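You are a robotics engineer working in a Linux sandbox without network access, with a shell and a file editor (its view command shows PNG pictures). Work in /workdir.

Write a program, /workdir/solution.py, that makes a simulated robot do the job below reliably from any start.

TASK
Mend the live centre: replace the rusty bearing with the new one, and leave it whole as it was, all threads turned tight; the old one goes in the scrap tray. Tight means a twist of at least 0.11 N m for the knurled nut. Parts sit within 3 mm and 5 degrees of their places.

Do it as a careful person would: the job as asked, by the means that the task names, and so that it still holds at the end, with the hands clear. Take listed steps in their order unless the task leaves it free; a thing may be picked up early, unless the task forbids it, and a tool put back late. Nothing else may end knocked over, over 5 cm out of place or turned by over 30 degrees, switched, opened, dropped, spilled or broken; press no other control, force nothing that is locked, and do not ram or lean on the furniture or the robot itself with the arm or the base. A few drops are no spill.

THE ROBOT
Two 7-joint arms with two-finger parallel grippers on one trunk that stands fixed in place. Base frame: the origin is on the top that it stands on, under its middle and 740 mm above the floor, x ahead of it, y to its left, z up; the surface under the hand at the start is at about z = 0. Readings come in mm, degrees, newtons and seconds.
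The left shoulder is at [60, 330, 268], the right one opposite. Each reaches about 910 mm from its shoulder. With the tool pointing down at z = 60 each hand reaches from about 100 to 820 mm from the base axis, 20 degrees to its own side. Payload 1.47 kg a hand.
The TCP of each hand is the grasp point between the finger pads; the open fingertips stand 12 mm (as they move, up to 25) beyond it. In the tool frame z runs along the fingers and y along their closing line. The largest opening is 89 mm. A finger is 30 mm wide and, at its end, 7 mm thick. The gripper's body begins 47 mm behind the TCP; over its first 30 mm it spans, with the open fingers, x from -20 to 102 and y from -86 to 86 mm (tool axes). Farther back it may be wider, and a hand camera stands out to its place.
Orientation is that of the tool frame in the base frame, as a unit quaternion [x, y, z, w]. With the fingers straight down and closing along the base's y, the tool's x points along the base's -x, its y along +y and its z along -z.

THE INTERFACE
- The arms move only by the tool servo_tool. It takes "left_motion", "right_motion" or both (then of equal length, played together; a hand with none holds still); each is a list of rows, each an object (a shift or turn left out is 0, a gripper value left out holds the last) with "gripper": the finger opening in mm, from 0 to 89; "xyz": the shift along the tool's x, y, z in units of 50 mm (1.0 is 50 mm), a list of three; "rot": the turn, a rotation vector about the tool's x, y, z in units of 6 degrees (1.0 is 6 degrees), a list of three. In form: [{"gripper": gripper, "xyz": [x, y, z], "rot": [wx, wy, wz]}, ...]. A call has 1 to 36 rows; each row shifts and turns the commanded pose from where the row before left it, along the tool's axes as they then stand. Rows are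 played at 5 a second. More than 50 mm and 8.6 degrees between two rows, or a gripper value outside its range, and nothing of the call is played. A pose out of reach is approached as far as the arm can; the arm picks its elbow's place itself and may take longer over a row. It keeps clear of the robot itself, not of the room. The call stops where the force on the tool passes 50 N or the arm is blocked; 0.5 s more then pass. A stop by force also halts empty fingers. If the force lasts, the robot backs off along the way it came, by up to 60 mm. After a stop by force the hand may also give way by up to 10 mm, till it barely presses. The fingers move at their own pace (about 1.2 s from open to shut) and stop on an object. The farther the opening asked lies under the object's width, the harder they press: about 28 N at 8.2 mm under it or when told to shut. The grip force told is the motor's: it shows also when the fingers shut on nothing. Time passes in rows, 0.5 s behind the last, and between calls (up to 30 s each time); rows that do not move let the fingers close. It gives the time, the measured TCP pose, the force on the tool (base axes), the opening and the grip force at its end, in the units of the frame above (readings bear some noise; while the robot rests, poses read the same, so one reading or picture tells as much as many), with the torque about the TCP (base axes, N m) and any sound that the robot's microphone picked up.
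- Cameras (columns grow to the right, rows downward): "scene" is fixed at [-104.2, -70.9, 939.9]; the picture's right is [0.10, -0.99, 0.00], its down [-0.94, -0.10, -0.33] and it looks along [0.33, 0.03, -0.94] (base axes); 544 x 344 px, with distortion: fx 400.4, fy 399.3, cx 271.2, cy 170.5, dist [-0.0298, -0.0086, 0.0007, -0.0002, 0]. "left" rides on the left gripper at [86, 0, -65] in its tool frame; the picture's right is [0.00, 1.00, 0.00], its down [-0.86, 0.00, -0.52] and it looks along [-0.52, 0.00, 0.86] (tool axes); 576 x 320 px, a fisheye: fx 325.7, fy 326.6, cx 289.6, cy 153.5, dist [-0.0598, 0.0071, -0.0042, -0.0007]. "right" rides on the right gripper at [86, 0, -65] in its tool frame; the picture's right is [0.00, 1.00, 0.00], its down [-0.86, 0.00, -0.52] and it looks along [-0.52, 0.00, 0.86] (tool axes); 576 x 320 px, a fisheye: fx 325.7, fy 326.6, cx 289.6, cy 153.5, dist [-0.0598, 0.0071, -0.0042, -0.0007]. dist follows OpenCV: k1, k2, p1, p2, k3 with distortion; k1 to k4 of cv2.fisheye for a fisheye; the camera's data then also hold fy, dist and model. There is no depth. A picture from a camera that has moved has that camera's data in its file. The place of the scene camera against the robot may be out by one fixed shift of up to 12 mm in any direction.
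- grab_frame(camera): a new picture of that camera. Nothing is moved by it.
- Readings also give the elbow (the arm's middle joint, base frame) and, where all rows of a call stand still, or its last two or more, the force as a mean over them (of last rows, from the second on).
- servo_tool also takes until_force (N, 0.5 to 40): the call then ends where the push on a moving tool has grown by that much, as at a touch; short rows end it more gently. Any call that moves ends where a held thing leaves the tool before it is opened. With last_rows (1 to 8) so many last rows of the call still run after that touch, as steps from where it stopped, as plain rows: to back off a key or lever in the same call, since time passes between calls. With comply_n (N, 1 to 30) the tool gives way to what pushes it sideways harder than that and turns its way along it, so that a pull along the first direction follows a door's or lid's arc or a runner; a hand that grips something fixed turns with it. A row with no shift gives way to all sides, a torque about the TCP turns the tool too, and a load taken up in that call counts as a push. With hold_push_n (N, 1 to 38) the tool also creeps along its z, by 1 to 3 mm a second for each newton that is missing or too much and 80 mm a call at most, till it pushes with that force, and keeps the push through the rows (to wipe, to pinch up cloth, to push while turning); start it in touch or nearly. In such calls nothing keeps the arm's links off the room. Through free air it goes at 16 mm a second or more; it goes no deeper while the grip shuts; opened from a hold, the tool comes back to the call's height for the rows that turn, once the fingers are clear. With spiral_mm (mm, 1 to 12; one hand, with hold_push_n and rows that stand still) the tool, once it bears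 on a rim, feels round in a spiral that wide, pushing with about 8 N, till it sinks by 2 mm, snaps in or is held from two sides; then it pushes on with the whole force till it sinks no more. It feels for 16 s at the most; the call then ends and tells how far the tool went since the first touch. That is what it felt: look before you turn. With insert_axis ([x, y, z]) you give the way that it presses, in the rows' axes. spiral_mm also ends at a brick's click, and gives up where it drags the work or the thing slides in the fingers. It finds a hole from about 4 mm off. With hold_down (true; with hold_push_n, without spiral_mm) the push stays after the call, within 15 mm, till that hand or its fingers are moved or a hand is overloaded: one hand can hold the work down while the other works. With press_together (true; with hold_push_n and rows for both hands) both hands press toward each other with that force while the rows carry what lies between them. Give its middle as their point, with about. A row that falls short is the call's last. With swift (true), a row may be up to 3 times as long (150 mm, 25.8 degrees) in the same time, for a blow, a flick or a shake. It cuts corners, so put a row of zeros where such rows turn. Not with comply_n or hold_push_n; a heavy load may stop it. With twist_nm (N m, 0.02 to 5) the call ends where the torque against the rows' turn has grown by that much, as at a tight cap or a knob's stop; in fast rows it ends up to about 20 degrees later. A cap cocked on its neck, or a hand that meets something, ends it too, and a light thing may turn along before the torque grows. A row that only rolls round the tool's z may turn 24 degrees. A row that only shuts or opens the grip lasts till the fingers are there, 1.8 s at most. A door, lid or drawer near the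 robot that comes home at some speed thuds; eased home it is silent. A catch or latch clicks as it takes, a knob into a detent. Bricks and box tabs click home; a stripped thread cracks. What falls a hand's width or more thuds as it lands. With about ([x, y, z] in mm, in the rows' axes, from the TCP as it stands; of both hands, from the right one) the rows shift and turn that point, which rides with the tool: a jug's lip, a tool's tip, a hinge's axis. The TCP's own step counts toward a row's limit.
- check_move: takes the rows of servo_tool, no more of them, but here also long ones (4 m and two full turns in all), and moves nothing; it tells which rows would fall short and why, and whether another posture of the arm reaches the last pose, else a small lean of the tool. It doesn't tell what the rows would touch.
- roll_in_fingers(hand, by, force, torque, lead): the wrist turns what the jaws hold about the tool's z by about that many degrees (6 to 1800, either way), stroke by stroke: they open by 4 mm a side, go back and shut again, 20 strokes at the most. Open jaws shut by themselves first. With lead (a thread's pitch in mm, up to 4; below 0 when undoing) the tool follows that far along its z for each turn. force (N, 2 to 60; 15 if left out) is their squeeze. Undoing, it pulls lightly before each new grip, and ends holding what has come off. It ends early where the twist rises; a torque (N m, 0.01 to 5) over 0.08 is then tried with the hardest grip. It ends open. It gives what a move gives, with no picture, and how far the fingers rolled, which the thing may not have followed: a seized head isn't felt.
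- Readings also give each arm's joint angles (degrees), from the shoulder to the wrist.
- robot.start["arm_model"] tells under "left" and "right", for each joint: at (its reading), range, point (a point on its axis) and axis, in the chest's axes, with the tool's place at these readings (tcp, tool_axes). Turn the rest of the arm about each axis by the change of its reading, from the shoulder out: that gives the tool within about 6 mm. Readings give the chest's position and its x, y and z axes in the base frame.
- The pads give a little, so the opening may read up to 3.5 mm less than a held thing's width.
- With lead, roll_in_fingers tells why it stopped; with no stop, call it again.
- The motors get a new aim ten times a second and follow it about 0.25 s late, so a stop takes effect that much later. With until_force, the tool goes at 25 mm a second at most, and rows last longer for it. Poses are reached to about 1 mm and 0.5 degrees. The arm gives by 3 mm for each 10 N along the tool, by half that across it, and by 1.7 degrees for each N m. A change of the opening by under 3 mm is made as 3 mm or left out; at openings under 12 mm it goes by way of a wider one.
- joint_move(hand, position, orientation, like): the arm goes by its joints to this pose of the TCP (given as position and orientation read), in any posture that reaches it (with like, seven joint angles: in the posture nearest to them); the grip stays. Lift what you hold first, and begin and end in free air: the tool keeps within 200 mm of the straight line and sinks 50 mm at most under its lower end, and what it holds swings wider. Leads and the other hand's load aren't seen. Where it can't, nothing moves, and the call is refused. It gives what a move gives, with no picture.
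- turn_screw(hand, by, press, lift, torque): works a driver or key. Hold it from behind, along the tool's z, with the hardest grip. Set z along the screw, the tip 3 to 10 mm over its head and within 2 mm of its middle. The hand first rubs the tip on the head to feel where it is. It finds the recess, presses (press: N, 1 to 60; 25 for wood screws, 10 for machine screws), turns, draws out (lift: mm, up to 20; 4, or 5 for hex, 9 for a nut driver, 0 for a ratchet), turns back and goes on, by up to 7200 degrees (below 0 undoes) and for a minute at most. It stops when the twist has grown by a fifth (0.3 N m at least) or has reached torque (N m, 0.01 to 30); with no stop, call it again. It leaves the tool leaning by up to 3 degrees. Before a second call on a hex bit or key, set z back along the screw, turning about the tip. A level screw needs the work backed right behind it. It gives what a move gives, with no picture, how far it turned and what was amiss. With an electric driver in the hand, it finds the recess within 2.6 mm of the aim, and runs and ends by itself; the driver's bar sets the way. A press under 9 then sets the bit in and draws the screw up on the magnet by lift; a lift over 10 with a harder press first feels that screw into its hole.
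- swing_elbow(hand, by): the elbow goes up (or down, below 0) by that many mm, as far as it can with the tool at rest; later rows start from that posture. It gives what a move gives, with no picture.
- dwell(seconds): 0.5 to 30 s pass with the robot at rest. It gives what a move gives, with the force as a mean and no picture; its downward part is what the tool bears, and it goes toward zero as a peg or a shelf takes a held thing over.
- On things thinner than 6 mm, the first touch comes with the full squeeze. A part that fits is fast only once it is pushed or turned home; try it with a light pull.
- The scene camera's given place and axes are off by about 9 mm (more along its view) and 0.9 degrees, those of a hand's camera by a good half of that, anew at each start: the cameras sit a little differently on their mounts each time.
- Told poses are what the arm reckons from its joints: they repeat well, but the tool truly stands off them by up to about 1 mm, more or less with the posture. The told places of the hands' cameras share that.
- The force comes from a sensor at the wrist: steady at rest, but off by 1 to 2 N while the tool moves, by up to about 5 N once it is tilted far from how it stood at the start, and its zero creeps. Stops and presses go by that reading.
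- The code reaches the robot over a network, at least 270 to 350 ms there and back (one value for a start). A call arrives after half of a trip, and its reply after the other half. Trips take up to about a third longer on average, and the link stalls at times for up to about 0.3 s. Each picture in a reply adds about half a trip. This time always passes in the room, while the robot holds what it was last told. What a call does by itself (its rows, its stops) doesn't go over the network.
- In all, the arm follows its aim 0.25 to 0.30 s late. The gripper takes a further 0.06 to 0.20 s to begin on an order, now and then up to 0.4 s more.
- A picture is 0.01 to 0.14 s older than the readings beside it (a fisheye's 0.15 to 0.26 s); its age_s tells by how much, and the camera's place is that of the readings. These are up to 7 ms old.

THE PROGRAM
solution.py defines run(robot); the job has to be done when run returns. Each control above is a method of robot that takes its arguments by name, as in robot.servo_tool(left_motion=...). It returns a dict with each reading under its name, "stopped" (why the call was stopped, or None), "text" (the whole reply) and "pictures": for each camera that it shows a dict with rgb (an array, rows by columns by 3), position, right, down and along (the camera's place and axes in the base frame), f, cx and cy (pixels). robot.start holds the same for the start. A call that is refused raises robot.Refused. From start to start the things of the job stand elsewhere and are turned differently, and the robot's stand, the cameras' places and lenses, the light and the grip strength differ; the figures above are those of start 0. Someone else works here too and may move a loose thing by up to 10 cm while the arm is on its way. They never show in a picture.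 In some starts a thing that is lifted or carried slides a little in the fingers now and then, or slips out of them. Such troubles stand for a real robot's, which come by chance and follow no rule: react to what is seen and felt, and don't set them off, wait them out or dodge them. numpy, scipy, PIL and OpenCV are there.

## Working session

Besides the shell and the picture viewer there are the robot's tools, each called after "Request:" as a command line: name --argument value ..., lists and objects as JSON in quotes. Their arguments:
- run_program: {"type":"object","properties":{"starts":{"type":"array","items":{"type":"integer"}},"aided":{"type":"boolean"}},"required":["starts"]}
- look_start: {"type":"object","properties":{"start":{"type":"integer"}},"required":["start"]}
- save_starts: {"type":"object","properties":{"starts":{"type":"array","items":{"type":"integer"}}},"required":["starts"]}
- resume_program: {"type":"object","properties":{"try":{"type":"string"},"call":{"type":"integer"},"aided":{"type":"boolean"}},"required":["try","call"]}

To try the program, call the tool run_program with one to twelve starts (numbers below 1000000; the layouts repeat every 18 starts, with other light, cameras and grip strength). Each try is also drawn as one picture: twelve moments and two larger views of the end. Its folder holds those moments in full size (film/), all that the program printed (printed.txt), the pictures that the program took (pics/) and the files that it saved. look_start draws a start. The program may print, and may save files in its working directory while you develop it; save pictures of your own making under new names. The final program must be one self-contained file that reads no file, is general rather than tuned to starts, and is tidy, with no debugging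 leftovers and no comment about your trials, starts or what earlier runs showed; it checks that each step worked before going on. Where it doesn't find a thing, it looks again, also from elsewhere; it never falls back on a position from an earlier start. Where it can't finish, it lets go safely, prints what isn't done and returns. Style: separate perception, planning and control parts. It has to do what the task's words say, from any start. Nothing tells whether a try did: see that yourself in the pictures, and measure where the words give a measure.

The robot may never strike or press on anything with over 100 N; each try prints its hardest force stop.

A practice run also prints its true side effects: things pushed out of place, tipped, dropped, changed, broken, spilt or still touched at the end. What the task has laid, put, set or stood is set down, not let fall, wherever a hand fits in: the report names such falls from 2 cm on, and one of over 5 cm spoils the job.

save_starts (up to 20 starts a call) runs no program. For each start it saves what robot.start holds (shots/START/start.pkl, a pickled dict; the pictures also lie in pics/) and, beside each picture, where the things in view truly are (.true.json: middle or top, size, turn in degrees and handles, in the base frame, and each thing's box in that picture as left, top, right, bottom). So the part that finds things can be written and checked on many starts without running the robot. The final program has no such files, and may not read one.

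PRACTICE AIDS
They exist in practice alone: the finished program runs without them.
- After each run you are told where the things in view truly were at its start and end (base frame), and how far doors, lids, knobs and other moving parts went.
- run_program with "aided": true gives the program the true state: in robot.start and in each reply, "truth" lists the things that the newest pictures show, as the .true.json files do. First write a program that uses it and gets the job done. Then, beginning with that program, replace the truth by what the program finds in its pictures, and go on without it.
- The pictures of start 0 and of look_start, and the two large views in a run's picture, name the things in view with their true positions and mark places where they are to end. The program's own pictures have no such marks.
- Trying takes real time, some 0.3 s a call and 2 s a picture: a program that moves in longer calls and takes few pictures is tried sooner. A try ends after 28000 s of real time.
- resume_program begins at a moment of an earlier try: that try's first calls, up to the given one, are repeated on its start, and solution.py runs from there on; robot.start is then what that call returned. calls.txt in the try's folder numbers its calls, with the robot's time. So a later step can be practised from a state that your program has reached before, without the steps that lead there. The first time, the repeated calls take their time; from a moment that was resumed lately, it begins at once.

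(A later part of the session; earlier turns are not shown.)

```bash
cd /workdir && cat src/e_job.py
```

```text
# ======================================================================================
# The job
# ======================================================================================

SURVEY_HEIGHT = 400
HOVER = 60             # height of the fingertips while the hand looks at a loose part
ABOVE_TIP = TIP_TOP + 9
WELL_SEEN, FAINTLY_SEEN = 0.75, 0.55
SNUG_TORQUE, TIGHT_TORQUE, LEAST_TORQUE = 0.08, 0.20, 0.15


class GiveUp(Exception):
    """The job can't be finished."""


class Job:
    def __init__(self, robot):
        self.robot = robot
        self.arms = [Arm(robot, name) for name in ('left', 'right')]
        self.plan = self.worker = self.active = None
        self.lean = 0.0
        self.lost = {}       # part -> the point where it left the fingers
        self.scrapped = False
        self.steps = [('find the live centre, the tray and the new bearing', self.survey),
                      ('measure the spindle', self.measure_spindle),
                      *((f'take off the {part.name}', lambda part=part: self.strip(part)) for part in (NUT, CONE, SEALED, SLEEVE)),
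                      ('lay the rusty bearing in the scrap tray', self.scrap),
                      *((f'fit the {part.name}', lambda part=part: self.fit(part)) for part in (NEW, SLEEVE, SEALED, CONE)),
                      ('screw the knurled nut tight', self.fasten),
                      ('see that the rusty bearing lies in the tray', self.check_tray)]

    def run(self):
        try:
            while self.steps:
                self.attempt(*self.steps[0])
                self.steps.pop(0)
        except GiveUp as reason:
            print(f'Stopped: {reason}. Not done: {"; ".join(name for name, _ in self.steps)}.')
        else:
            print('The live centre is mended and the rusty bearing lies in the scrap tray.')
        finally:
            self.withdraw()

    def attempt(self, name, step, tries=8):
        """Each step starts from what is known to be where, so it can simply be tried again."""
        for _ in range(tries):
            try:
                return step()
            except (Setback, self.robot.Refused) as setback:
                print(f'Trying to {name}: {setback}.')
                self.back_off(isinstance(setback, Slipped))
        raise GiveUp(f'could not {name}')

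    def back_off(self, slipped):
        """After a setback: note a lost part, and rise clear of whatever the hand is at."""
        arm = self.active
        if arm is None:
            return
        if slipped:
            part = arm.hold.part
            self.lost[part] = arm.held_place.middle
            self.plan.loose.pop(part, None)
            arm.open(approach_opening(part))
        try:
            self.rise(arm)
        except Slipped:
            self.back_off(True)
        except Setback as setback:
            print(f'Backing off: {setback}.')

    def rise(self, arm):
        """Straight up till fingers and held part are above the spindle, if near it, else above the loose parts."""
        lowest = min(arm.tcp[2] - finger_reach(arm.opening), arm.held_bottom if arm.hold else math.inf)
        height = ABOVE_TIP if level_distance(arm.tcp, self.plan.stand.middle) < 70 else HOVER
        if lowest < height - 3:
            if arm.hold and arm.lower(lowest - height, step=4, force=20):
                part = arm.hold.part
                arm.open(approach_opening(part))
                self.lost[part] = arm.tcp
                return self.rise(arm)
            arm.move(arm.aimed if arm.hold else arm.aimed.shifted((height - lowest) * UP))

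    def withdraw(self):
        """Leave with empty hands, clear of everything."""
        arm = self.active
        for _ in range(3):
            try:
                if arm and arm.hold:
                    self.lay_aside(arm)
                if arm:
                    self.rise(arm)
                    self.lift_high(arm)
                return
            except (Setback, GiveUp, self.robot.Refused) as setback:
                self.back_off(isinstance(setback, Slipped))

    # ---- getting about

    def other(self, arm):
        return self.arms[1 - self.arms.index(arm)]

    def go(self, arm, poses, above=0.0):
        """Travel to the first of the poses that the robot can get to, stopping `above` it. Returns that pose."""
        self.use(arm)
        for pose in poses:
            stop = pose.shifted(above * UP)
            for legs, _ in zip(self.plan.routes(arm.linkage, arm.aimed, stop, float(arm.opening), arm.hold), range(3)):
                if arm.can_pass([*legs[0], *legs[1], stop, pose]):
                    arm.follow(legs)
                    return pose
        raise Setback(f'the {arm.name} hand finds no way to where it is needed')

    def lift_high(self, arm):
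        """Bring the hand up over everything on the bench."""
        if arm.tcp[2] < 340:
            offset = (arm.tcp - arm.linkage.shoulder) * (1, 1, 0)
            swing, radius = float(bearing_of(offset)), np.clip(np.linalg.norm(offset), 300, 480)
            self.go(arm, [Pose(at_height(arm.linkage.shoulder + radius * direction(swing + aside), 380), swing + aside)
                          for aside in (0, -25 * arm.linkage.inward, 25 * arm.linkage.inward)])

    def use(self, arm):
        """Make this the arm that moves: the other one is parked out of its way."""
        if arm is self.active:
            return
        idle = self.other(arm)
        if not idle.parked:
            if idle is self.active:
                self.lift_high(idle)
            swing = idle.linkage.inward * float(bearing_of(idle.tcp - idle.linkage.shoulder))
            idle.assume(idle.linkage.parked_posture(self.plan.parking_swing(idle.linkage, swing)))
            idle.parked = True
        if arm.parked:
            swing = arm.linkage.inward * float(bearing_of(arm.tcp - arm.linkage.shoulder))
            arm.assume(arm.linkage.working_posture(max(swing, -30)))
            arm.parked = False
        self.active = arm

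    def arm_for(self, point, preferred):
        """The preferred arm if it reaches a thing lying at this point, else the one that does best."""
        def slack(arm):
            return min(arm.linkage.slack_above(point, height) for height in (25, 85))

        return preferred if slack(preferred) > 3 else max(self.arms, key=slack)

    def view_of(self, arm, target, height, heading=None):
        self.go(arm, self.plan.viewpoints(arm.linkage, arm.pose, target, height, heading, float(arm.opening)))
        return arm.look()

    # ---- finding things

    def survey(self):
        """Look round from above with both hands, map the bench and choose the arm that does the work."""
        bench, views = BenchMap(), []
        for arm in self.arms:
            arm.open(FULL_OPENING)
            views += self.look_round(arm, arm.pose.at_height(SURVEY_HEIGHT))
        for view in views:
            bench.add(view)
        plate, plate_score = bench.find_rectangle(views, 'grey', PLATE_TOP, PLATE_SIZE)
        tray, tray_score = bench.find_rectangle(views, 'red', TRAY_TOP / 2, TRAY_SIZE)
        if min(plate_score, tray_score) < 0.45:
            for arm in self.arms:
                arm.move(arm.pose.shifted(40 * unit((arm.linkage.shoulder - arm.tcp) * (1, 1, 0)) * (level_distance(arm.tcp, arm.linkage.shoulder) > 300)))
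            raise Setback('the live centre or the tray is not in sight')
        self.plan = Planner(bench, Stand(plate.middle, plate.angle), tray, [arm.linkage for arm in self.arms])
        place, quality = best_of(find_lying(view, NEW, self.plan.floors()[:1]) for view in views)
        if quality > WELL_SEEN:
            self.plan.loose[NEW] = place
        else:
            self.lost[NEW] = plate.middle
        able = [arm for arm in self.arms if self.plan.working_lean(arm.linkage) is not None]
        if not able:
            raise GiveUp('neither hand has room at the spindle')
        self.worker = min(able, key=lambda arm: abs(level_distance(arm.linkage.shoulder, plate.middle) - 430))

    @staticmethod
    def look_round(arm, pose):
        """Pictures all round, taken while the hand turns on the spot."""
        outward = float(bearing_of(pose.tcp - arm.linkage.shoulder))
        sense = 1 if arm.linkage.twist(arm.tcp, arm.pose.heading) > 0 else -1
        arm.move(replace(pose, heading=arm.pose.heading))
        views = []
        for twist in (120, 60, 0, -60, -120):
            arm.follow([arm.linkage.sweep(arm.aimed, Pose(pose.tcp, outward + sense * twist), 2)])
            views.append(arm.look())
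        return views

    def measure_spindle(self):
        """Look at the stand from several sides, and fit its place together with the mount of the camera."""
        arm, plan, sightings = self.worker, self.plan, []
        outward = float(bearing_of(plan.stand.middle - arm.linkage.shoulder))
        sense = 1 if arm.linkage.twist(arm.tcp, arm.pose.heading) > 0 else -1
        for height, twist in ((260, 110), (260, 0), (260, -110), (150, -110), (150, -40), (150, 110), (150, 40)):
            view = self.view_of(arm, plan.stand.middle, height, outward + sense * twist)
            seen, quality = align_stand(view, plan.stand, plan.stack, 16)
            if quality > 0.4:
                sightings.append((view, seen))
                plan.stand = Stand(at_height(np.median([s.middle for _, s in sightings], 0), 0), seen.angle)
        if len(sightings) < 4:
            raise Setback('the live centre was not recognised from close by')
        plan.stand, quality = calibrate(arm.camera, sightings, plan.stack)
        self.lean = plan.working_lean(arm.linkage)
        if quality < 0.5 or self.lean is None:
            raise Setback('the pictures of the live centre do not agree')

    def spot(self, view, part, faint=WELL_SEEN):
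        """The place of a loose part in a picture, upright or not, or None."""
        place, quality = find_lying(view, part, self.plan.floors())
        if quality < 0.85:
            other, other_quality = find_lying(view, part, self.plan.floors(), resting_axes(part))
            if other_quality > quality + 0.08:
                place, quality = other, other_quality
        return place if quality > faint else None

    def inspect(self, part, point):
        """Look closely at the point, and from a second side too unless the part plainly stands there."""
        arm = self.arm_for(point, self.active)
        view = self.view_of(arm, point, 150)
        place = self.spot(view, part, FAINTLY_SEEN)
        if place is None:
            return None
        views = [view]
        if place.tilt > 3 or refine_place(views, part, place, (2, 2, 0.5, 0.1, 0.1, 0.1))[1] < 0.85:
            twist = arm.linkage.twist(arm.tcp, arm.pose.heading)
            views.append(self.view_of(arm, place.middle, 150, arm.pose.heading - math.copysign(100, twist)))
        starts = [place] + [self.spot(other, part, FAINTLY_SEEN) for other in views[1:]]
        place, quality = best_of(refine_place(views, part, start, (5, 5, 3, 15, 15, 15)) for start in starts if start)
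        return place if quality > FAINTLY_SEEN + 0.05 else None

    def search_views(self, point):
        """Pictures of the bench in a widening search about a point."""
        for height in (200, 300):
            arm = self.arm_for(point, self.active)
            outward = float(bearing_of(point - arm.linkage.shoulder))
            for twist in sorted((-120, 0, 120), key=lambda t: abs(t - arm.linkage.twist(arm.tcp, arm.pose.heading))):
                yield self.view_of(arm, point, height, outward + twist)
        for arm in (self.active, self.other(self.active)):
            for swing in (45, -10):
                tcp = at_height(arm.linkage.shoulder + 360 * direction(arm.linkage.inward * swing), SURVEY_HEIGHT)
                if self.plan.over_bench(tcp, 90):
                    pose = self.go(arm, [Pose(tcp, arm.linkage.inward * swing)])
                    yield from self.look_round(arm, pose)

    def find(self, part):
        """Find a part that is not where it was known to be: on the spindle or anywhere on the bench."""
        plan, point = self.plan, self.lost[part]
        self.active.open(FULL_OPENING)
        if part in plan.stack:
            plan.stack.remove(part)
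        by_spindle = level_distance(point, plan.stand.middle) < 25
        on_shaft = self.see_on_shaft(part) if by_spindle else None
        looked_at = []
        for view in [] if on_shaft else self.search_views(point):
            guess = self.spot(view, part, FAINTLY_SEEN)
            if guess and all(level_distance(guess.middle, old) > 20 for old in looked_at):
                looked_at.append(guess.middle)
                place = self.inspect(part, guess.middle)
                if place:
                    plan.loose[part] = place
                    del self.lost[part]
                    return
        if not by_spindle:
            raise Setback(f'the {part.name} is nowhere to be seen')
        plan.stack.append(part)
        del self.lost[part]

    def see_on_shaft(self, part):
        """The place of the part on the spindle if it is seen there, else None."""
        arm, stand = self.worker, self.plan.stand
        place, quality = find_on_shaft(self.view_of(arm, stand.middle, 165), part, stand)
        return place if quality > FAINTLY_SEEN + 0.05 else None

    def find_tray(self, arm):
        """See where the tray is now; it may have been moved."""
        plan = self.plan
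        for height, turn in ((170, None), (260, 0), (260, 120), (260, -120)):
            heading = None if turn is None else float(bearing_of(plan.tray.middle - arm.linkage.shoulder)) + turn
            view = self.view_of(arm, plan.tray.middle, height, heading)
            tray, score = plan.bench.find_rectangle([view], 'red', TRAY_TOP / 2, TRAY_SIZE, near=plan.tray.middle)
            if score > 0.3:
                plan.tray = tray
            if score > 0.55:
                return
        raise Setback('the tray is not in sight')

    # ---- taking and laying

    def pick(self, part, preferred):
        """Take a loose part off the bench, with the preferred arm if it reaches. Returns the arm."""
        plan, pose = self.plan, None
        for _ in range(5):
            place = plan.loose[part]
            arm = self.arm_for(place.middle, preferred)
            if pose is None or arm is not self.active:
                self.use(arm)
                arm.open(approach_opening(part))
                poses = plan.grasps(arm.linkage, arm.pose, part, place, self.lean if arm is self.worker else 0.0)
                pose = self.go(arm, poses, above=HOVER)
            seen = self.see_again(arm.look(), part, place)
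            if seen is None:
                self.lost[part] = plan.loose.pop(part).middle
                raise Setback(f'the {part.name} is no longer where it was')
            plan.loose[part] = seen
            if level_distance(seen.middle, place.middle) > 10:
< truncated lines 307-343 >
...= Place(at_height(arm.held_place.middle, floor + part.height / 2), UP)
        upright = arm.held_place.tilt < 10
        arm.open(approach_opening(part))
        self.lost[part] = place.middle
        self.rise(arm)
        seen = self.see_again(arm.look(), part, place) if upright else None
        if seen:
            self.plan.loose[part] = seen
            del self.lost[part]

    def lay_aside(self, arm, taker=None, near=None):
        """Set the held part on a free spot of the mat that the taker, by default the worker, reaches."""
        near = self.plan.stand.middle if near is None else near
        poses = self.plan.free_layings(arm.linkage, arm.pose, arm.hold, [(taker or self.worker).linkage], near)
        self.set_down(arm, self.go(arm, poses, above=HOVER))

    def lift_off(self, part):
        """Take the topmost part off the spindle."""
        arm, plan = self.worker, self.plan
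        self.use(arm)
        arm.open(approach_opening(part))
        hold = grasp_hold(part, self.lean)
        pose = self.go(arm, plan.spindle_poses(arm.linkage, arm.pose, hold, part.seat), above=ABOVE_TIP + 6 - part.seat)
        place, quality = find_on_shaft(arm.look(), part, plan.stand)
        if quality > FAINTLY_SEEN and place.middle[2] > part.seated(place.middle).middle[2] + 2.5:
            pose = hold.pose_for(at_height(plan.stand.middle, place.middle[2]), pose.heading, pose.lean)
        arm.settle(pose.at_height(arm.aimed.tcp[2]))
        if arm.lower(arm.aimed.tcp[2] - pose.tcp[2], step=4, force=6) and arm.tcp[2] > pose.tcp[2] + 2.5:
            self.lost[part] = plan.stand.middle
            raise Setback(f'the fingers met something on their way to the {part.name}')
        zero = arm.force
        try:
            arm.shut_on(hold)
        except Setback:
            self.lost[part] = plan.stand.middle
            raise
        arm.yield_sideways(zero)
        if part is NUT:
            self.unscrew(arm, pose.tcp[2] - hold.pose_for(NUT.seated(plan.stand.middle).middle, 0, self.lean).tcp[2])
        plan.stack.remove(part)
        for _ in range(5):
            if not arm.lower(arm.held_bottom - ABOVE_TIP, step=4, force=14):
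                return
            arm.yield_sideways(zero)
        plan.stack.append(part)
        arm.open(approach_opening(part))
        raise Setback(f'the {part.name} sticks on the spindle')

    def in_hand(self, part, preferred):
        """Get the part into a hand from wherever it is. Returns the arm."""
        arm = self.active
        if arm.hold and arm.hold.part is not part:
            self.lay_aside(arm)
        if arm.hold:
            return arm
        if part in self.lost:
            self.find(part)
        if part in self.plan.stack:
            self.lift_off(part)
            return self.worker
        return self.pick(part, preferred)

    def bring_to_worker(self, part):
        """Get the part into the worker's hand, held so that it can go on the spindle."""
        for _ in range(5):
            arm = self.in_hand(part, self.worker)
            self.check_hold(arm)
            if arm is self.worker and self.holds_well(arm):
                return
            self.lay_aside(arm)
        raise Setback(f'the {part.name} does not come to sit well in the fingers')

    def holds_well(self, arm):
        part = arm.hold.part
        offset = arm.hold.place.middle - grasp_hold(part, self.lean).place.middle
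        return abs(arm.hold.upright_lean - self.lean) < 4 and abs(offset[0]) < 5 and -3 < offset[2] < 0.45 * min(part.height, 20)

    # ---- the steps

    def strip(self, part):
        """Take a part off the spindle and see it standing on the mat, out of the way."""
        plan = self.plan
        for _ in range(4):
            if part in self.lost:
                self.find(part)
            place = plan.loose.get(part)
            if place and place.tilt < 8 and level_distance(place.middle, plan.stand.middle) > 60 + part.radius:
                return
            self.lay_aside(self.in_hand(part, self.worker))
        raise Setback(f'the {part.name} does not come to stand on the mat')

    def scrap(self):
        """Set the rusty bearing down in the tray, by way of the mat and the other arm if need be."""
        plan = self.plan
        for _ in range(4):
            taker = self.tray_arm()
            arm = self.in_hand(RUSTY, taker)
            if arm is taker:
                self.find_tray(arm)
                poses = plan.tray_layings(arm.linkage, arm.pose, arm.hold)
                if poses:
                    pose = self.go(arm, poses, above=HOVER)
                    tray, score = plan.bench.find_rectangle([arm.look()], 'red', TRAY_TOP / 2, TRAY_SIZE, near=plan.tray.middle)
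                    if score < 0.2 or tray.distance(arm.held_place.middle) > -RUSTY.radius - 4:
                        continue
                    self.set_down(arm, pose)
                    if RUSTY in self.lost:
                        self.find(RUSTY)
                    if self.in_tray():
                        return
                    continue
            self.lay_aside(arm, taker=self.tray_arm(), near=(plan.stand.middle + plan.tray.middle) / 2)
        raise Setback('the rusty bearing does not come to lie in the tray')

    def tray_arm(self):
        """The arm that reaches well into the tray, the worker if it does."""
        tray = self.plan.tray
        spots = tray.middle + grid(around(40, 5), around(40, 5), [0])
        spots = spots[tray.distance(spots) < -RUSTY.radius - 20]
        slack = {arm: np.minimum(arm.linkage.slack_above(spots, 30), arm.linkage.slack_above(spots, 90)).max() for arm in self.arms}
        return self.worker if slack[self.worker] > 12 else max(slack, key=slack.get)

    def in_tray(self):
        place = self.plan.loose.get(RUSTY)
        return place is not None and place.middle[2] < TRAY_TOP and self.plan.tray.distance(place.middle) < -10

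    def check_tray(self):
        arm = self.active
        arm.open(FULL_OPENING)
        self.find_tray(self.arm_for(self.plan.tray.middle, arm))
        place = self.plan.loose[RUSTY] = self.spot(self.active.look(), RUSTY, FAINTLY_SEEN)
        if place is None:
            self.lost[RUSTY] = self.plan.tray.middle
            del self.plan.loose[RUSTY]
            self.find(RUSTY)
        if not self.in_tray():
            self.scrap()

    def line_up(self, part):
        """Hold the part upright just over the tip of the spindle, both measured in the same picture."""
        arm, plan = self.worker, self.plan
        self.bring_to_worker(part)
        pose = self.go(arm, plan.spindle_poses(arm.linkage, arm.pose, arm.hold, part.seat), above=ABOVE_TIP - part.seat)
        view = self.check_hold(arm)
        if not self.holds_well(arm):
            raise Setback(f'the {part.name} has shifted in the fingers')
        seen, quality = align_stand(view, plan.stand, plan.stack, 2)
        axis = (seen.middle + plan.stand.middle) / 2 if quality > 0.4 else plan.stand.middle
        arm.settle(arm.hold.pose_for(at_height(axis, TIP_TOP + 5 + part.height / 2), pose.heading, arm.hold.upright_lean))

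    def thread_on(self, arm, depth):
        """Lower the held part along the spindle till its underside bears at about this height."""
        zero, home = arm.force, arm.aimed
        nudges = (size * direction(home.heading + angle) for size in (1.3, 2.6) for angle in (0.0, 180, 90, 270))
        for _ in range(20):
            before = arm.held_bottom
            slow_till = max(depth + 4, 84 if arm.hold.part is CONE else SHOULDER_TOP - 6) - 36 * (arm.hold.part is CONE)
            if before > slow_till + 1 and arm.lower(before - slow_till, step=1.25):
                pass
            elif arm.held_bottom > depth + 6 and arm.lower(arm.held_bottom - depth - 5, step=3, force=5):
                pass
            elif not arm.lower(arm.held_bottom - depth + 4, force=4):
                raise Setback(f'the {arm.hold.part.name} went down farther than it should')
            if arm.held_bottom > depth + 1.5:
                self.check_hold(arm)
            if arm.held_bottom < depth + 1.5:
                return
            if np.any(arm.yield_sideways(zero)) or arm.held_bottom < before - 3 and arm.held_bottom < SHOULDER_TOP - 15:
                continue
            nudge = next(nudges, None)
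            if nudge is None or not self.holds_well(arm):
                break
            arm.feel([arm.aimed.shifted(2 * UP), home.shifted(nudge).at_height(arm.aimed.tcp[2] + 2)], 1.5)
        raise Setback(f'the {arm.hold.part.name} does not go down the spindle')

    def fit(self, part):
        arm = self.worker
        self.line_up(part)
        self.thread_on(arm, part.seat)
        arm.open(approach_opening(part))
        self.plan.stack.append(part)
        self.rise(arm)
        place, quality = find_on_shaft(arm.look(), part, self.plan.stand)
        if quality > WELL_SEEN and (place.middle[2] - part.height / 2 > part.seat + 2.5 or place.tilt > 5):
            raise Setback(f'the {part.name} is not down on its seat')

    # ---- the nut

    def nut_pose(self, heading, rise):
        """The pose that holds the nut when it stands this far above its seat."""
        return grasp_hold(NUT, self.lean).pose_for(NUT.seated(self.plan.stand.middle).middle + rise * UP, heading, self.lean)

    def turn_nut(self, arm, turn, turn_step=8.4, **options):
        """Turn the held nut about the spindle (anticlockwise above zero), following the thread.
        Returns how far the hand turned, and whether it was stopped."""
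        start, before = arm.aimed, arm.pose.heading
        middle = start.tcp + start.axes @ arm.hold.place.middle
        shares = np.linspace(0, turn, math.ceil(abs(turn) / min(turn_step, 8.0)) + 1)[1:]
        stopped = arm.feel([arm.hold.pose_for(middle + share / 360 * THREAD_PITCH * UP, start.heading + share, start.lean)
                            for share in shares], 5, **options)
        return turn / 2 + wrap(arm.pose.heading - before - turn / 2), stopped

    def regrip_nut(self, arm, heading, rise):
        arm.open(NUT.width + 9)
        goal = self.nut_pose(heading, rise)
        turn = arm.linkage.twist(goal.tcp, heading) - arm.linkage.twist(arm.tcp, arm.aimed.heading)
        arm.follow([[self.nut_pose(heading - left, rise) for left in np.linspace(turn, 0, math.ceil(abs(turn) / 8) + 2)[1:]]])
        zero = arm.force
        arm.shut_on(grasp_hold(NUT, self.lean))
        arm.yield_sideways(zero)

    def nut_is_caught(self, arm):
        """A light pull tells whether the thread holds the nut."""
        start = arm.aimed
        caught = arm.lower(-4, force=4.5)
        if caught:
            arm.feel([start], 2)
        return caught

    def nut_window(self, arm):
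        window = self.plan.spindle_window(arm.linkage, NUT, self.lean)
        return window[0], window[-1]

    def unscrew(self, arm, rise):
        """Turn the nut off stroke by stroke; it ends held and free."""
        first, last = self.nut_window(arm)
        while rise < THREAD_LENGTH + 3 * THREAD_PITCH:
            if rise > THREAD_LENGTH - 2 * THREAD_PITCH and not self.nut_is_caught(arm):
                return
            if wrap(arm.pose.heading - (first + last) / 2) > (first - last) / 2 + 10:
                self.regrip_nut(arm, first, min(rise, THREAD_LENGTH))
            turned, _ = self.turn_nut(arm, last - first)
            rise += max(turned, 20) / 360 * THREAD_PITCH
        arm.open(approach_opening(NUT))
        raise Setback('the nut does not come off')

    def fasten(self):
        """Start the nut on its thread, run it down and turn it tight."""
        arm, plan = self.worker, self.plan
        if NUT not in plan.stack or NUT in self.lost:
            self.line_up(NUT)
            self.thread_on(arm, NUT.seat + THREAD_LENGTH - 0.3)
            arm.feel([arm.aimed.shifted(-1.0 * UP)], 1)
            plan.stack.append(NUT)
            rise = float(THREAD_LENGTH)
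        else:
            rise = self.nut_rise()
            arm.open(approach_opening(NUT))
            pose = self.go(arm, plan.spindle_poses(arm.linkage, arm.pose, grasp_hold(NUT, self.lean), NUT.seat + rise), above=25)
            arm.lower(25, step=2.5, force=6)
            arm.shut_on(grasp_hold(NUT, self.lean))
        try:
            self.run_down(arm, rise)
            torque = self.tighten(arm)
        finally:
            arm.open(NUT.width + 12)
        self.rise(arm)
        rise = self.nut_rise()
        if torque < LEAST_TORQUE or rise > 1.5:
            raise Setback(f'the nut took {torque:.2f} N m and stands {rise:.1f} mm above its seat')
        print(f'The nut was turned tight with {torque:.2f} N m.')

    def nut_rise(self):
        """How far the nut is seen to stand above its seat."""
        place = self.see_on_shaft(NUT) or self.see_on_shaft(NUT)
        if place is None:
            self.lost[NUT] = self.plan.stand.middle
            raise Setback('the nut is not seen on the spindle')
        return float(np.clip(place.middle[2] - NUT.height / 2 - NUT.seat, 0, THREAD_LENGTH + 3))

    def run_down(self, arm, rise):
        """Turn the nut down its thread till it is snug."""
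        first, last = self.nut_window(arm)
        caught, total = False, 0.0
        while total < (THREAD_LENGTH / THREAD_PITCH + 3) * 360:
            turn = (first - last) / 2 - wrap(arm.pose.heading - (first + last) / 2)
            turned, stopped = self.turn_nut(arm, min(turn, -5), twist_nm=SNUG_TORQUE)
            total -= min(turned, -20)
            rise = max(0.0, rise + turned / 360 * THREAD_PITCH)
            if stopped and rise < 2 * THREAD_PITCH:
                return
            if not caught and total > 170:
                caught = self.nut_is_caught(arm)
                if not caught:
                    rise = THREAD_LENGTH
                    arm.lower(7)
                    arm.feel([arm.aimed.shifted(-1.0 * UP)], 1)
                    if total > 900:
                        self.lost[NUT] = self.plan.stand.middle
                        raise Setback('the nut does not catch its thread')
                    self.turn_nut(arm, last - first)
                    continue
            self.regrip_nut(arm, last, rise)
        raise Setback('the nut does not come snug')

    def tighten(self, arm):
        """Turn on in small steps, reading the torque at rest after each. Returns the highest reading."""
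        first, last = self.nut_window(arm)
        best = 0.0
        for _ in range(3):
            self.regrip_nut(arm, min(last, (first + last) / 2 + 30), 0.0)
            zero = arm.torque[2]
            for _ in range(20):
                self.turn_nut(arm, -3 if best < 0.1 else -1.5)
                best = max(best, float(arm.torque[2] - zero))
                if best >= TIGHT_TORQUE:
                    return best
            if best >= LEAST_TORQUE:
                break
        return best


def run(robot):
    Job(robot).run()
```

```bash
cd /workdir && cat src/a_model.py src/d_control.py
```

```text
"""Mend the live centre: strip it, scrap the rusty bearing, rebuild it with the new one.

The file has five parts: the model of the things, perception, planning, control and the job.
Lengths are in mm, angles in degrees, forces in N and torques in N m.
"""
import math
from dataclasses import dataclass, replace

import cv2
import numpy as np
from scipy.optimize import least_squares
from scipy.spatial.transform import Rotation

# ======================================================================================
# Model: the things of the job and the hand
# ======================================================================================

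UP = np.array([0.0, 0.0, 1.0])


def unit(vector):
    return vector / np.maximum(np.linalg.norm(vector, axis=-1, keepdims=True), 1e-9)


def wrap(angle):
    return (angle + 180) % 360 - 180


def direction(angle):
    """Level unit vector(s) at the given compass angle(s)."""
    angle = np.radians(angle)
    return np.stack([np.cos(angle), np.sin(angle), np.zeros_like(angle)], -1)


def bearing_of(vector):
    """Compass angle(s) of the given vector(s)."""
    return np.degrees(np.arctan2(vector[..., 1], vector[..., 0]))


def at_height(point, height):
    return np.array([point[0], point[1], height], float)


def level_distance(a, b):
    return np.linalg.norm((np.asarray(a)[..., :2] - np.asarray(b)[..., :2]), axis=-1)


def turn_matrix(rotation_vector):
    return cv2.Rodrigues(np.radians(np.asarray(rotation_vector, float)))[0]


def axes_along(axis):
    """The shortest turn that takes the vertical to the given axis."""
    hinge = np.cross(UP, axis)
    hinge = unit(hinge) if np.linalg.norm(hinge) > 1e-6 else np.array([1.0, 0.0, 0.0])
    return turn_matrix(hinge * math.degrees(math.acos(np.clip(axis[2], -1, 1))))


@dataclass(frozen=True)
class Place:
    """Where a round part is: its middle and the direction of its axis."""
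    middle: np.ndarray
    axis: np.ndarray

    @property
    def tilt(self):
        return math.degrees(math.acos(np.clip(self.axis[2], -1, 1)))


@dataclass(frozen=True)
class Outline:
    """Points on the sharp rims of a body, each with its tangent and the normals of the two faces
    that meet there. A point is 'sure' to show while a face with a telling colour is in view."""
    points: np.ndarray
    tangents: np.ndarray
    normals: np.ndarray
    sure: np.ndarray

    @staticmethod
    def of_profile(profile, count=24):
        """From the corners (radius, height, colour of the next face) of a turned body, top first."""
        radial = direction(np.arange(count) * 360 / count)
        faces = [(unit((a[1] - b[1]) * radial + (b[0] - a[0]) * UP), a[2] is not None)
                 for a, b in zip(profile, profile[1:])]
        rims = []
        for index, (radius, height, _) in enumerate(profile):
            meeting = faces[max(index - 1, 0)], faces[min(index, len(faces) - 1)]
            rims.append(Outline(radius * radial + height * UP, np.cross(UP, radial),
                                np.stack([face[0] for face in meeting], 1),
                                np.tile([face[1] for face in meeting], (count, 1))))
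        return Outline.join([rim for rim, corner in zip(rims, profile) if corner[0] > 0])

    @staticmethod
    def join(outlines):
        return Outline(*(np.concatenate(arrays) for arrays in
                         zip(*((o.points, o.tangents, o.normals, o.sure) for o in outlines))))

    def moved(self, shift, axes=np.eye(3)):
        return Outline(self.points @ axes.T + shift, self.tangents @ axes.T, self.normals @ axes.T, self.sure)

    def only(self, keep):
        return Outline(self.points[keep], self.tangents[keep], self.normals[keep], self.sure[keep])


class Part:
    """A round part of the live centre. Its own frame lies in its middle, z along its axis."""

    def __init__(self, name, width, seat, colour, profile, tips=2.0, reversible=True):
        self.name, self.width, self.seat, self.colour = name, width, seat, colour
        self.tips = tips  # how far above its underside the fingertips end
        self.reversible = reversible
        self.radius = width / 2
        self.height = profile[0][1]
        self.profile = [(radius, height - self.height / 2, face) for radius, height, face in profile]
        self.outline = Outline.of_profile(self.profile)
        radial = direction(np.arange(12) * 30.0)
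        faces = [(a, b) for a, b in zip(self.profile, self.profile[1:]) if a[2]]
        self.skin = np.concatenate([(a[0] + b[0]) / 2 * radial + (a[1] + b[1]) / 2 * UP for a, b in faces])
        self.skin_normals = np.concatenate([unit((a[1] - b[1]) * radial + (b[0] - a[0]) * UP) for a, b in faces])

    def depth(self, axis):
        """How far its lowest point lies under its middle when its axis points this way."""
        side = math.sqrt(max(0.0, 1 - axis[2] ** 2))
        return max(radius * side - height * axis[2] for radius, height, _ in self.profile)

    def seated(self, spindle):
        return Place(at_height(spindle, self.seat + self.height / 2), UP)


def ring_profile(bore, radius, height, face, wall):
    return [(bore, height, face), (radius, height, wall), (radius, 0, face), (bore, 0, None)]


NEW = Part('new bearing', 32, 50, 'steel', ring_profile(7.5, 16, 12, 'steel', None))
RUSTY = Part('rusty bearing', 32, 50, 'rust', ring_profile(7.5, 16, 12, 'rust', 'rust'))
SLEEVE = Part('brass sleeve', 24, 62, 'brass', ring_profile(7.6, 12, 14, 'brass', 'brass'))
SEALED = Part('sealed bearing', 35, 76, 'blue',
              [(7.5, 11, None), (10.2, 11, 'blue'), (15, 11, None), (17.5, 11, None),
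               (17.5, 0, None), (15, 0, 'blue'), (10.2, 0, None), (7.5, 0, None)])
CONE = Part('steel cone', 57, 51, 'steel',
            [(7.8, 47, 'steel'), (17.6, 47, None), (28.5, 27.7, None), (28.5, 0, 'steel'), (18, 0, None)],
            tips=4.0, reversible=False)
NUT = Part('knurled nut', 27, 99, 'black', ring_profile(5.2, 13.3, 16, 'black', 'black'), tips=2.5)

# The fixed stand: plate, bolts, flange, collar and shaft. Solids are (radius, bottom, top).
PLATE_SIZE, PLATE_TOP = (124, 96), 10
BOLTS, BOLT_RADIUS, BOLT_TOP = (50, 36), 5.5, 14
STAND_SOLIDS = [(32, 10, 14), (22, 14, 50), (7.5, 50, 98), (5, 98, 111.5)]
SHOULDER_TOP, TIP_TOP = 98, 111.5
THREAD_PITCH, THREAD_LENGTH = 1.5, 10
TRAY_SIZE, TRAY_FLOOR, TRAY_TOP = (140, 100), 4, 28

FULL_OPENING = 89
FINGER_HALF_WIDTH = 15
CAMERA_OFFSET = 86


def finger_reach(opening):
    """How far the fingertips stand beyond the TCP: the fingers ride on swinging links."""
    return math.sqrt(55 ** 2 - (35.465 - (FULL_OPENING - opening) / 2) ** 2) - 30.04


def tool_axes(heading, lean=0.0):
    """Axes of a hand that points down with its camera toward `heading`. It leans about its closing
    line, the camera's side rising for a lean above zero."""
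    level = direction(np.asarray(heading, float))
    cos, sin = (f(np.radians(lean))[..., None] for f in (np.cos, np.sin))
    x, z = cos * level + sin * UP, sin * level - cos * UP
    return np.stack([x, np.cross(z, x), z], -1)


@dataclass(frozen=True)
class Pose:
    """A pose of the hand with its closing line level."""
    tcp: np.ndarray
    heading: float
    lean: float = 0.0

    @property
    def axes(self):
        return tool_axes(self.heading, self.lean)

    def shifted(self, shift):
        return replace(self, tcp=self.tcp + shift)

    def at_height(self, height):
        return replace(self, tcp=at_height(self.tcp, height))


@dataclass(frozen=True)
class Hold:
    """A part in the fingers; `place` is in the tool frame."""
    part: Part
    place: Place

    @property
    def upright_lean(self):
        """The lean of the hand at which the part stands upright."""
        return math.degrees(math.atan2(self.place.axis[0], -self.place.axis[2]))

    def pose_for(self, middle, heading, lean):
        """The pose of the hand that puts the middle of the part at the given point."""
        return Pose(middle - tool_axes(heading, lean) @ self.place.middle, heading, lean)


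@dataclass(frozen=True)
class Rectangle:
    middle: np.ndarray
    angle: float
    size: tuple

    def distance(self, points):
        """Level distance from its border, below zero inside."""
        offset = np.asarray(points)[..., :2] - self.middle[:2]
        sides = direction(np.array([self.angle, self.angle + 90.0]))[:, :2]
        excess = np.abs(offset @ sides.T) - np.array(self.size) / 2
        return np.linalg.norm(np.maximum(excess, 0), axis=-1) + np.minimum(excess.max(-1), 0)


# ======================================================================================
# Control: moving one arm and feeling with it
# ======================================================================================

class Setback(Exception):
    """A step didn't work, but may be tried again."""


class Slipped(Setback):
    """The held part left the fingers."""


class Arm:
    """One arm. It keeps track of the commanded pose, since the robot takes relative rows only."""
    SIDE_STIFFNESS = 6.5  # N per mm
    STILL = [{}, {}]

    def __init__(self, robot, name):
        self.robot, self.name = robot, name
        self.linkage, self.camera = Linkage(robot.start, name), Camera()
        self.hold = None
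        self.parked = False
        self._read(robot.start)
        self._aim = self.tcp, self.axes

    def _read(self, reply):
        self.tcp, self.force, self.torque, self.joints, self.opening = (
            np.array(reply[f'{self.name}_{key}'], float) for key in
            ('position', 'contact_force', 'ft_torque', 'joint angles', 'opening'))
        self.axes = Rotation.from_quat(reply[f'{self.name}_orientation']).as_matrix()

    @property
    def pose(self):
        return Pose(self.tcp, float(bearing_of(self.axes[:, 0])), math.degrees(math.asin(self.axes[2, 0])))

    @property
    def aimed(self):
        """The commanded pose; under load it differs from the measured one."""
        tcp, axes = self._aim
        return Pose(tcp, float(bearing_of(axes[:, 0])), math.degrees(math.asin(axes[2, 0])))

    @property
    def held_place(self):
        return Place(self.tcp + self.axes @ self.hold.place.middle, self.axes @ self.hold.place.axis)

    @property
    def held_bottom(self):
        return self.held_place.middle[2] - self.hold.part.depth(self.held_place.axis)

    def look(self):
        picture = self.robot.grab_frame(camera=self.name)['pictures'][self.name]
        return View(picture, self.camera, self.tcp, self.axes, float(self.opening), self.hold)

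    # ---- rows

    def _rows(self, poses, step, turn_step=8.4):
        """Rows that lead from the commanded pose through the poses in steps of at most this size."""
        (tcp, axes), rows = self._aim, []
        for pose in poses:
            shift, turn = pose.tcp - tcp, Rotation.from_matrix(axes.T @ pose.axes).as_rotvec(degrees=True)
            count = max(1, math.ceil(np.linalg.norm(shift) / step - 1e-6), math.ceil(np.linalg.norm(turn) / turn_step))
            for _ in range(count):
                rows.append({'xyz': (shift @ axes / count / 50).tolist(), 'rot': (turn / count / 6).tolist()})
                axes = axes @ turn_matrix(turn / count)
            tcp = pose.tcp
        return rows

    def play(self, rows, **options):
        """Play rows and tell whether they were stopped. Raises Slipped if the held part is gone."""
        for first in range(0, len(rows), 36):
            reply = self.robot.servo_tool(**{f'{self.name}_motion': rows[first:first + 36]}, **options)
            self._read(reply)
            tcp, axes = self._aim
            for row in rows[first:first + 36]:
                tcp = tcp + axes @ (50 * np.array(row.get('xyz', (0, 0, 0))))
                axes = axes @ turn_matrix(6 * np.array(row.get('rot', (0, 0, 0))))
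            lost_track = reply['stopped'] or np.linalg.norm(tcp - self.tcp) > 12
            self._aim = (self.tcp, self.axes) if lost_track else (tcp, axes)
            if self.hold and ('left the tool' in (reply['stopped'] or '') or self.opening < self.hold.part.width - 7):
                raise Slipped(f'the {self.hold.part.name} slipped out of the fingers')
            if lost_track:
                return True
        return False

    def _resync(self, share):
        """In free air the measured pose scatters about the commanded one: let the record follow it."""
        tcp, axes = self._aim
        turn = Rotation.from_matrix(axes.T @ self.axes).as_rotvec(degrees=True)
        self._aim = tcp + share * (self.tcp - tcp), axes @ turn_matrix(share * turn)

    # ---- moves in free air

    def can_pass(self, poses):
        """Ask the robot whether it can go through these poses."""
        reply = self.robot.check_move(**{f'{self.name}_motion': self._rows(poses, 1000, 90)[:36]})
        return not any('short' in key for key in reply)

    def follow(self, legs):
        """Go along the legs (lists of poses) with a halt between them; gently when something is held."""
        rows, (start, aim) = [], (self._aim, self._aim)
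        for leg in legs:
            if len(leg) > 1 or np.linalg.norm(leg[0].tcp - aim[0]) > 1 or leg is legs[-1]:
                rows += self._rows(leg, 20 if self.hold else 35) + [{}]
                self._aim = aim = leg[-1].tcp, leg[-1].axes
        self._aim = start
        stopped, goal = self.play(rows + [{}]), legs[-1][-1]
        if stopped or np.linalg.norm(self.tcp - goal.tcp) > 6 or np.trace(self.axes.T @ goal.axes) < 2.995:
            self._resync(1)
            raise Setback(f'the {self.name} hand did not get where it was sent')
        self._resync(0.5)

    def move(self, pose):
        self.follow([[pose]])

    def settle(self, pose, tolerance=0.45):
        """Go to a pose nearby and correct the last fraction of a millimetre."""
        for _ in range(4):
            self.move(pose)
            if level_distance(self.tcp, pose.tcp) < tolerance:
                break

    def assume(self, posture):
        """Go by the joints to a posture, in stages so short that the hand keeps to its arc."""
        start = self.joints
        count = max(1, math.ceil(max(np.abs(posture - start)[:6].max(), abs((posture - start)[[0, 2]].sum())) / 50))
        for joints in np.linspace(start, posture, count + 1)[1:]:
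            tcp, axes = self.linkage.forward(joints)
            try:
                self._read(self.robot.joint_move(hand=self.name, position=tcp.tolist(), like=joints.tolist(),
                                                 orientation=Rotation.from_matrix(axes).as_quat().tolist()))
            except self.robot.Refused:
                return
            self._aim = self.tcp, self.axes

    # ---- moves in touch

    def feel(self, poses, step, turn_step=8.4, **options):
        """Go through the poses where a touch is expected; tells whether the move was stopped."""
        return self.play(self._rows(poses, step, turn_step) + self.STILL, **options)

    def lower(self, distance, step=1.0, force=3.0):
        """Go straight down, or up for a distance below zero, till a touch; tells whether there was one."""
        return self.feel([self.aimed.shifted(-distance * UP)], step, until_force=force)

    def yield_sideways(self, zero):
        """Give way to a level force that has built up since the force read `zero`; returns the shift."""
        shift = (self.force - zero) * (1, 1, 0) / self.SIDE_STIFFNESS
        if np.linalg.norm(shift) < 0.35:
            return np.zeros(3)
        self.feel([self.aimed.shifted(shift)], 1.0)
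        return shift

    # ---- fingers

    def open(self, opening):
        self.hold = None
        if abs(self.opening - opening) > 2:
            self.play([{'gripper': float(opening)}, {}])

    def shut_on(self, hold):
        """Shut the fingers with their full squeeze, and check by the opening that they have the part."""
        self.play([{'gripper': max(12.0, hold.part.width - 14.0)}] + self.STILL)
        if not -4.5 < self.opening - hold.part.width < 2.5:
            found = float(self.opening)
            self.open(approach_opening(hold.part))
            raise Setback(f'the fingers shut to {found:.0f} mm, not on the {hold.part.name}')
        self.hold = hold
```

```bash
cd /workdir && sed -n 300,346p src/e_job.py; cat dev/hooks.py
```

```text
                pose = self.go(arm, poses, above=HOVER)
            seen = self.see_again(arm.look(), part, place)
            if seen is None:
                self.lost[part] = plan.loose.pop(part).middle
                raise Setback(f'the {part.name} is no longer where it was')
            plan.loose[part] = seen
            if level_distance(seen.middle, place.middle) > 10:
                pose = None
                continue
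            pose = plan.grasp_pose(part, seen, pose.heading, pose.lean)
            arm.settle(pose.shifted((part.depth(seen.axis) + part.depth(-seen.axis) + 5) * UP), tolerance=0.7)
            if arm.lower(arm.aimed.tcp[2] - pose.tcp[2], step=2.5, force=5) and arm.tcp[2] > pose.tcp[2] + 2.5:
                raise Setback(f'the fingers met something on their way to the {part.name}')
            arm.shut_on(plan.hold_from(part, seen, arm.pose))
            del plan.loose[part]
            self.rise(arm)
            return arm
        raise Setback(f'the {part.name} does not stay put')

    def see_again(self, view, part, place):
        """A fresh fix of a part that was last seen at this place."""
        if place.tilt >= 8:
            seen, quality = refine_place([view], part, place, (2, 2, 1, 2, 2, 2))
            return seen if quality > FAINTLY_SEEN - 0.1 else None
        seen, quality = find_lying(view, part, self.plan.floors())
        return seen if quality > WELL_SEEN - 0.1 else None

    def check_hold(self, arm):
        """See how the part sits in the fingers now. Returns the picture."""
        view = arm.look()
        hold, quality = find_in_hand(view, arm.hold)
        if quality > 0.45:
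            arm.hold = hold
        return view

    def set_down(self, arm, pose):
        """Lower the held part from above the pose till it bears on the floor, let go and rise."""
        floor = (pose.tcp + pose.axes @ arm.hold.place.middle)[2] - arm.hold.part.depth(pose.axes @ arm.hold.place.axis)
        self.check_hold(arm)
        part = arm.hold.part
        touched = arm.lower(arm.held_bottom - floor - 8, step=5, force=5) or arm.lower(14)
        if not touched or arm.held_bottom > floor + (6 if abs(pose.lean) < 25 else 18):
            raise Setback(f'the {part.name} did not come down on a free floor')
        place = Place(at_height(arm.held_place.middle, floor + part.height / 2), UP)
        upright = arm.held_place.tilt < 10
        arm.open(approach_opening(part))
        self.lost[part] = place.middle


# ---------------------------------------------------------------- practice hooks
import pickle, time, traceback, os
np.set_printoptions(suppress=True, linewidth=220, precision=1)
_log=open('log.txt','w'); _T={'t':0,'n':0,'truth':{},'calls':0}
_print=print
def L(*a):
    _log.write(f"[{_T['t']:.0f} c{_T['calls']}] "+' '.join(str(x) for x in a)+'\n'); _log.flush()
def print(*a):
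    _print(f"[{_T['t']:.0f} c{_T['calls']}]",*a); L('!!',*a)
def fmt(x):
    if isinstance(x,Place): return f"P{x.middle}t{x.tilt:.0f}@{bearing_of(x.axis):.0f}"
    if isinstance(x,Pose): return f"{x.tcp}h{wrap(x.heading):.0f}l{x.lean:.0f}"
    if isinstance(x,Hold): return f"H{x.place.middle}u{x.upright_lean:.1f}"
    if isinstance(x,(Stand,Rectangle)): return f"{x.middle}a{x.angle:.1f}"
    if isinstance(x,(Part,Arm)): return x.name
    if isinstance(x,View): return f"v{x.n}"
    if isinstance(x,(float,np.floating)): return f"{x:.2f}"
    if isinstance(x,(tuple,list)): return '('+' '.join(fmt(y) for y in x[:3])+')'
    if isinstance(x,(np.ndarray,int,bool,str,np.bool_)) or x is None: return str(x)
    return '.'
class Spy:
    def __init__(s,r): s.r=r; s.start=r.start; s.Refused=r.Refused; s.last=r.start
    def __getattr__(s,k):
        def f(**a):
            _T['calls']+=1
            rep=getattr(s.r,k)(**a)
            if 'left_position' in rep: s.last=rep; _T['t']=rep['t']
            tr=rep.get('truth')
            if tr and k=='grab_frame':
                for t in (tr['things'] if isinstance(tr,dict) else tr): _T['truth'][t['name']]=t
            if k=='grab_frame':
                _T['n']+=1; p=dict(rep['pictures'][a['camera']]); _T['pend']={'pic':p,'truth':tr,'last':{k:v for k,v in s.last.items() if k not in('pictures','arm_model','truth','text')}}
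            elif k=='check_move':
                if any('short' in x for x in rep): L('   check:',rep['text'].split('\n')[0][:200])
            else:
                h=a.get('hand') or [x for x in a if x.endswith('_motion')][0][:-7]
                R=Rotation.from_quat(rep[h+'_orientation']).as_matrix()
                L('    ',k[:5],h[0],len(a.get(h+'_motion',[])),{x:v for x,v in a.items() if x in('until_force','twist_nm')} or '',np.array(rep[h+'_position']),f"h{bearing_of(R[:,0]):.0f} l{np.degrees(np.arcsin(R[2,0])):.1f} F",np.array(rep[h+'_contact_force']),'Tz',rep[h+'_ft_torque'][2],'op',rep[h+'_opening'],'q',np.round(rep[h+'_joint angles']).astype(int),(rep['stopped'] or '')[:50],[l for l in rep['text'].split('\n') if not l.startswith(('t:','left','right','chest','stopped','truth'))] or '')
            return rep
        return f
_look=Arm.look
def look(s):
    v=_look(s); v.n=_T['n']; d=_T['pend']; d['mount']=s.camera.mount.copy(); d['hand']=s.name; d['t']=_T['t']; d['call']=_T['calls']
    d['hold']=s.hold and (s.hold.part.name,s.hold.place.middle,s.hold.place.axis)
    pl=_T['job'].plan
    if pl: d['stand']=(pl.stand.middle,pl.stand.angle); d['stack']=[p.name for p in pl.stack]; d['tray']=(pl.tray.middle,pl.tray.angle)
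    d['pic']['rgb']=None; pickle.dump(d,open(f'v{v.n:03d}.pkl','wb')); return v
Arm.look=look
def _wrap(owner,name,enter=False):
    g=globals(); f=getattr(owner,name) if owner else g[name]
    def w(*a,**k):
        args=a[1:] if owner else a
        if enter: L('>',name,*[fmt(x) for x in args])
        t=time.process_time(); r=f(*a,**k)
        if not enter:
            part=next((x.part if isinstance(x,Hold) else x for x in args if isinstance(x,(Part,Hold))),None); tr=part and _T['truth'].get(part.name)
            L('  =',name,*[fmt(x) for x in args if isinstance(x,(View,Part,Hold,str))],'->',fmt(r),f"TRUE{tr['centre']}t{tr['tilt']}" if tr else '',f'{time.process_time()-t:.1f}s')
        return r
    setattr(owner,name,w) if owner else g.__setitem__(name,w)
for n in('align_stand','calibrate','find_lying','find_on_shaft','find_in_hand'): _wrap(None,n)
_wrap(BenchMap,'find_rectangle')
for n in('inspect','nut_window','nut_is_caught','tighten','nut_rise'): _wrap(Job,n)
for n in('attempt','find','pick','set_down','lay_aside','lift_off','line_up','thread_on','unscrew','run_down','find_tray','withdraw'): _wrap(Job,n,True)
def run(robot):
    job=_T['job']=Job(Spy(robot))
    try: job.run()
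    except Exception: _print(traceback.format_exc()[-1500:]); L(traceback.format_exc())
    L('END mount',[a.camera.mount for a in job.arms],'cpu',time.process_time())
```

```bash
cd /workdir && grep -n '!!' runs/016_start5/log.txt | head -30; awk '/^ *22[0-9] |^ *23[0-9] |^ *24[0-9] /{p=1} p' runs/016_start5/log.txt | head -3 | cut -c1-250
```

```text
244:[551 c227] !! Trying to fit the new bearing: the new bearing does not go down the spindle.
301:[640 c280] !! Trying to fit the new bearing: the new bearing does not go down the spindle.
349:[719 c324] !! Trying to fit the new bearing: the new bearing does not go down the spindle.
395:[795 c366] !! Trying to fit the new bearing: the new bearing does not go down the spindle.
402:[805 c372] !! Trying to fit the new bearing: the new bearing has shifted in the fingers.
454:[887 c420] !! Trying to fit the new bearing: the new bearing does not go down the spindle.
537:[1029 c496] !! Trying to fit the brass sleeve: the brass sleeve does not go down the spindle.
591:[1116 c546] !! Trying to fit the brass sleeve: the brass sleeve does not go down the spindle.
637:[1193 c588] !! Trying to fit the brass sleeve: the brass sleeve does not go down the spindle.
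687:[1275 c634] !! Trying to fit the brass sleeve: the brass sleeve does not go down the spindle.
733:[1352 c676] !! Trying to fit the brass sleeve: the brass sleeve does not go down the spindle.
778:[1428 c717] !! Trying to fit the brass sleeve: the brass sleeve does not go down the spindle.
829:[1511 c764] !! Trying to fit the brass sleeve: the brass sleeve does not go down the spindle.
879:[1595 c810] !! Trying to fit the brass sleeve: the brass sleeve does not go down the spindle.
882:[1600 c812] !! Stopped: could not fit the brass sleeve. Not done: fit the brass sleeve; fit the sealed bearing; fit the steel cone; screw the knurled nut tight; see that the rusty bearing lies in the tray.
```

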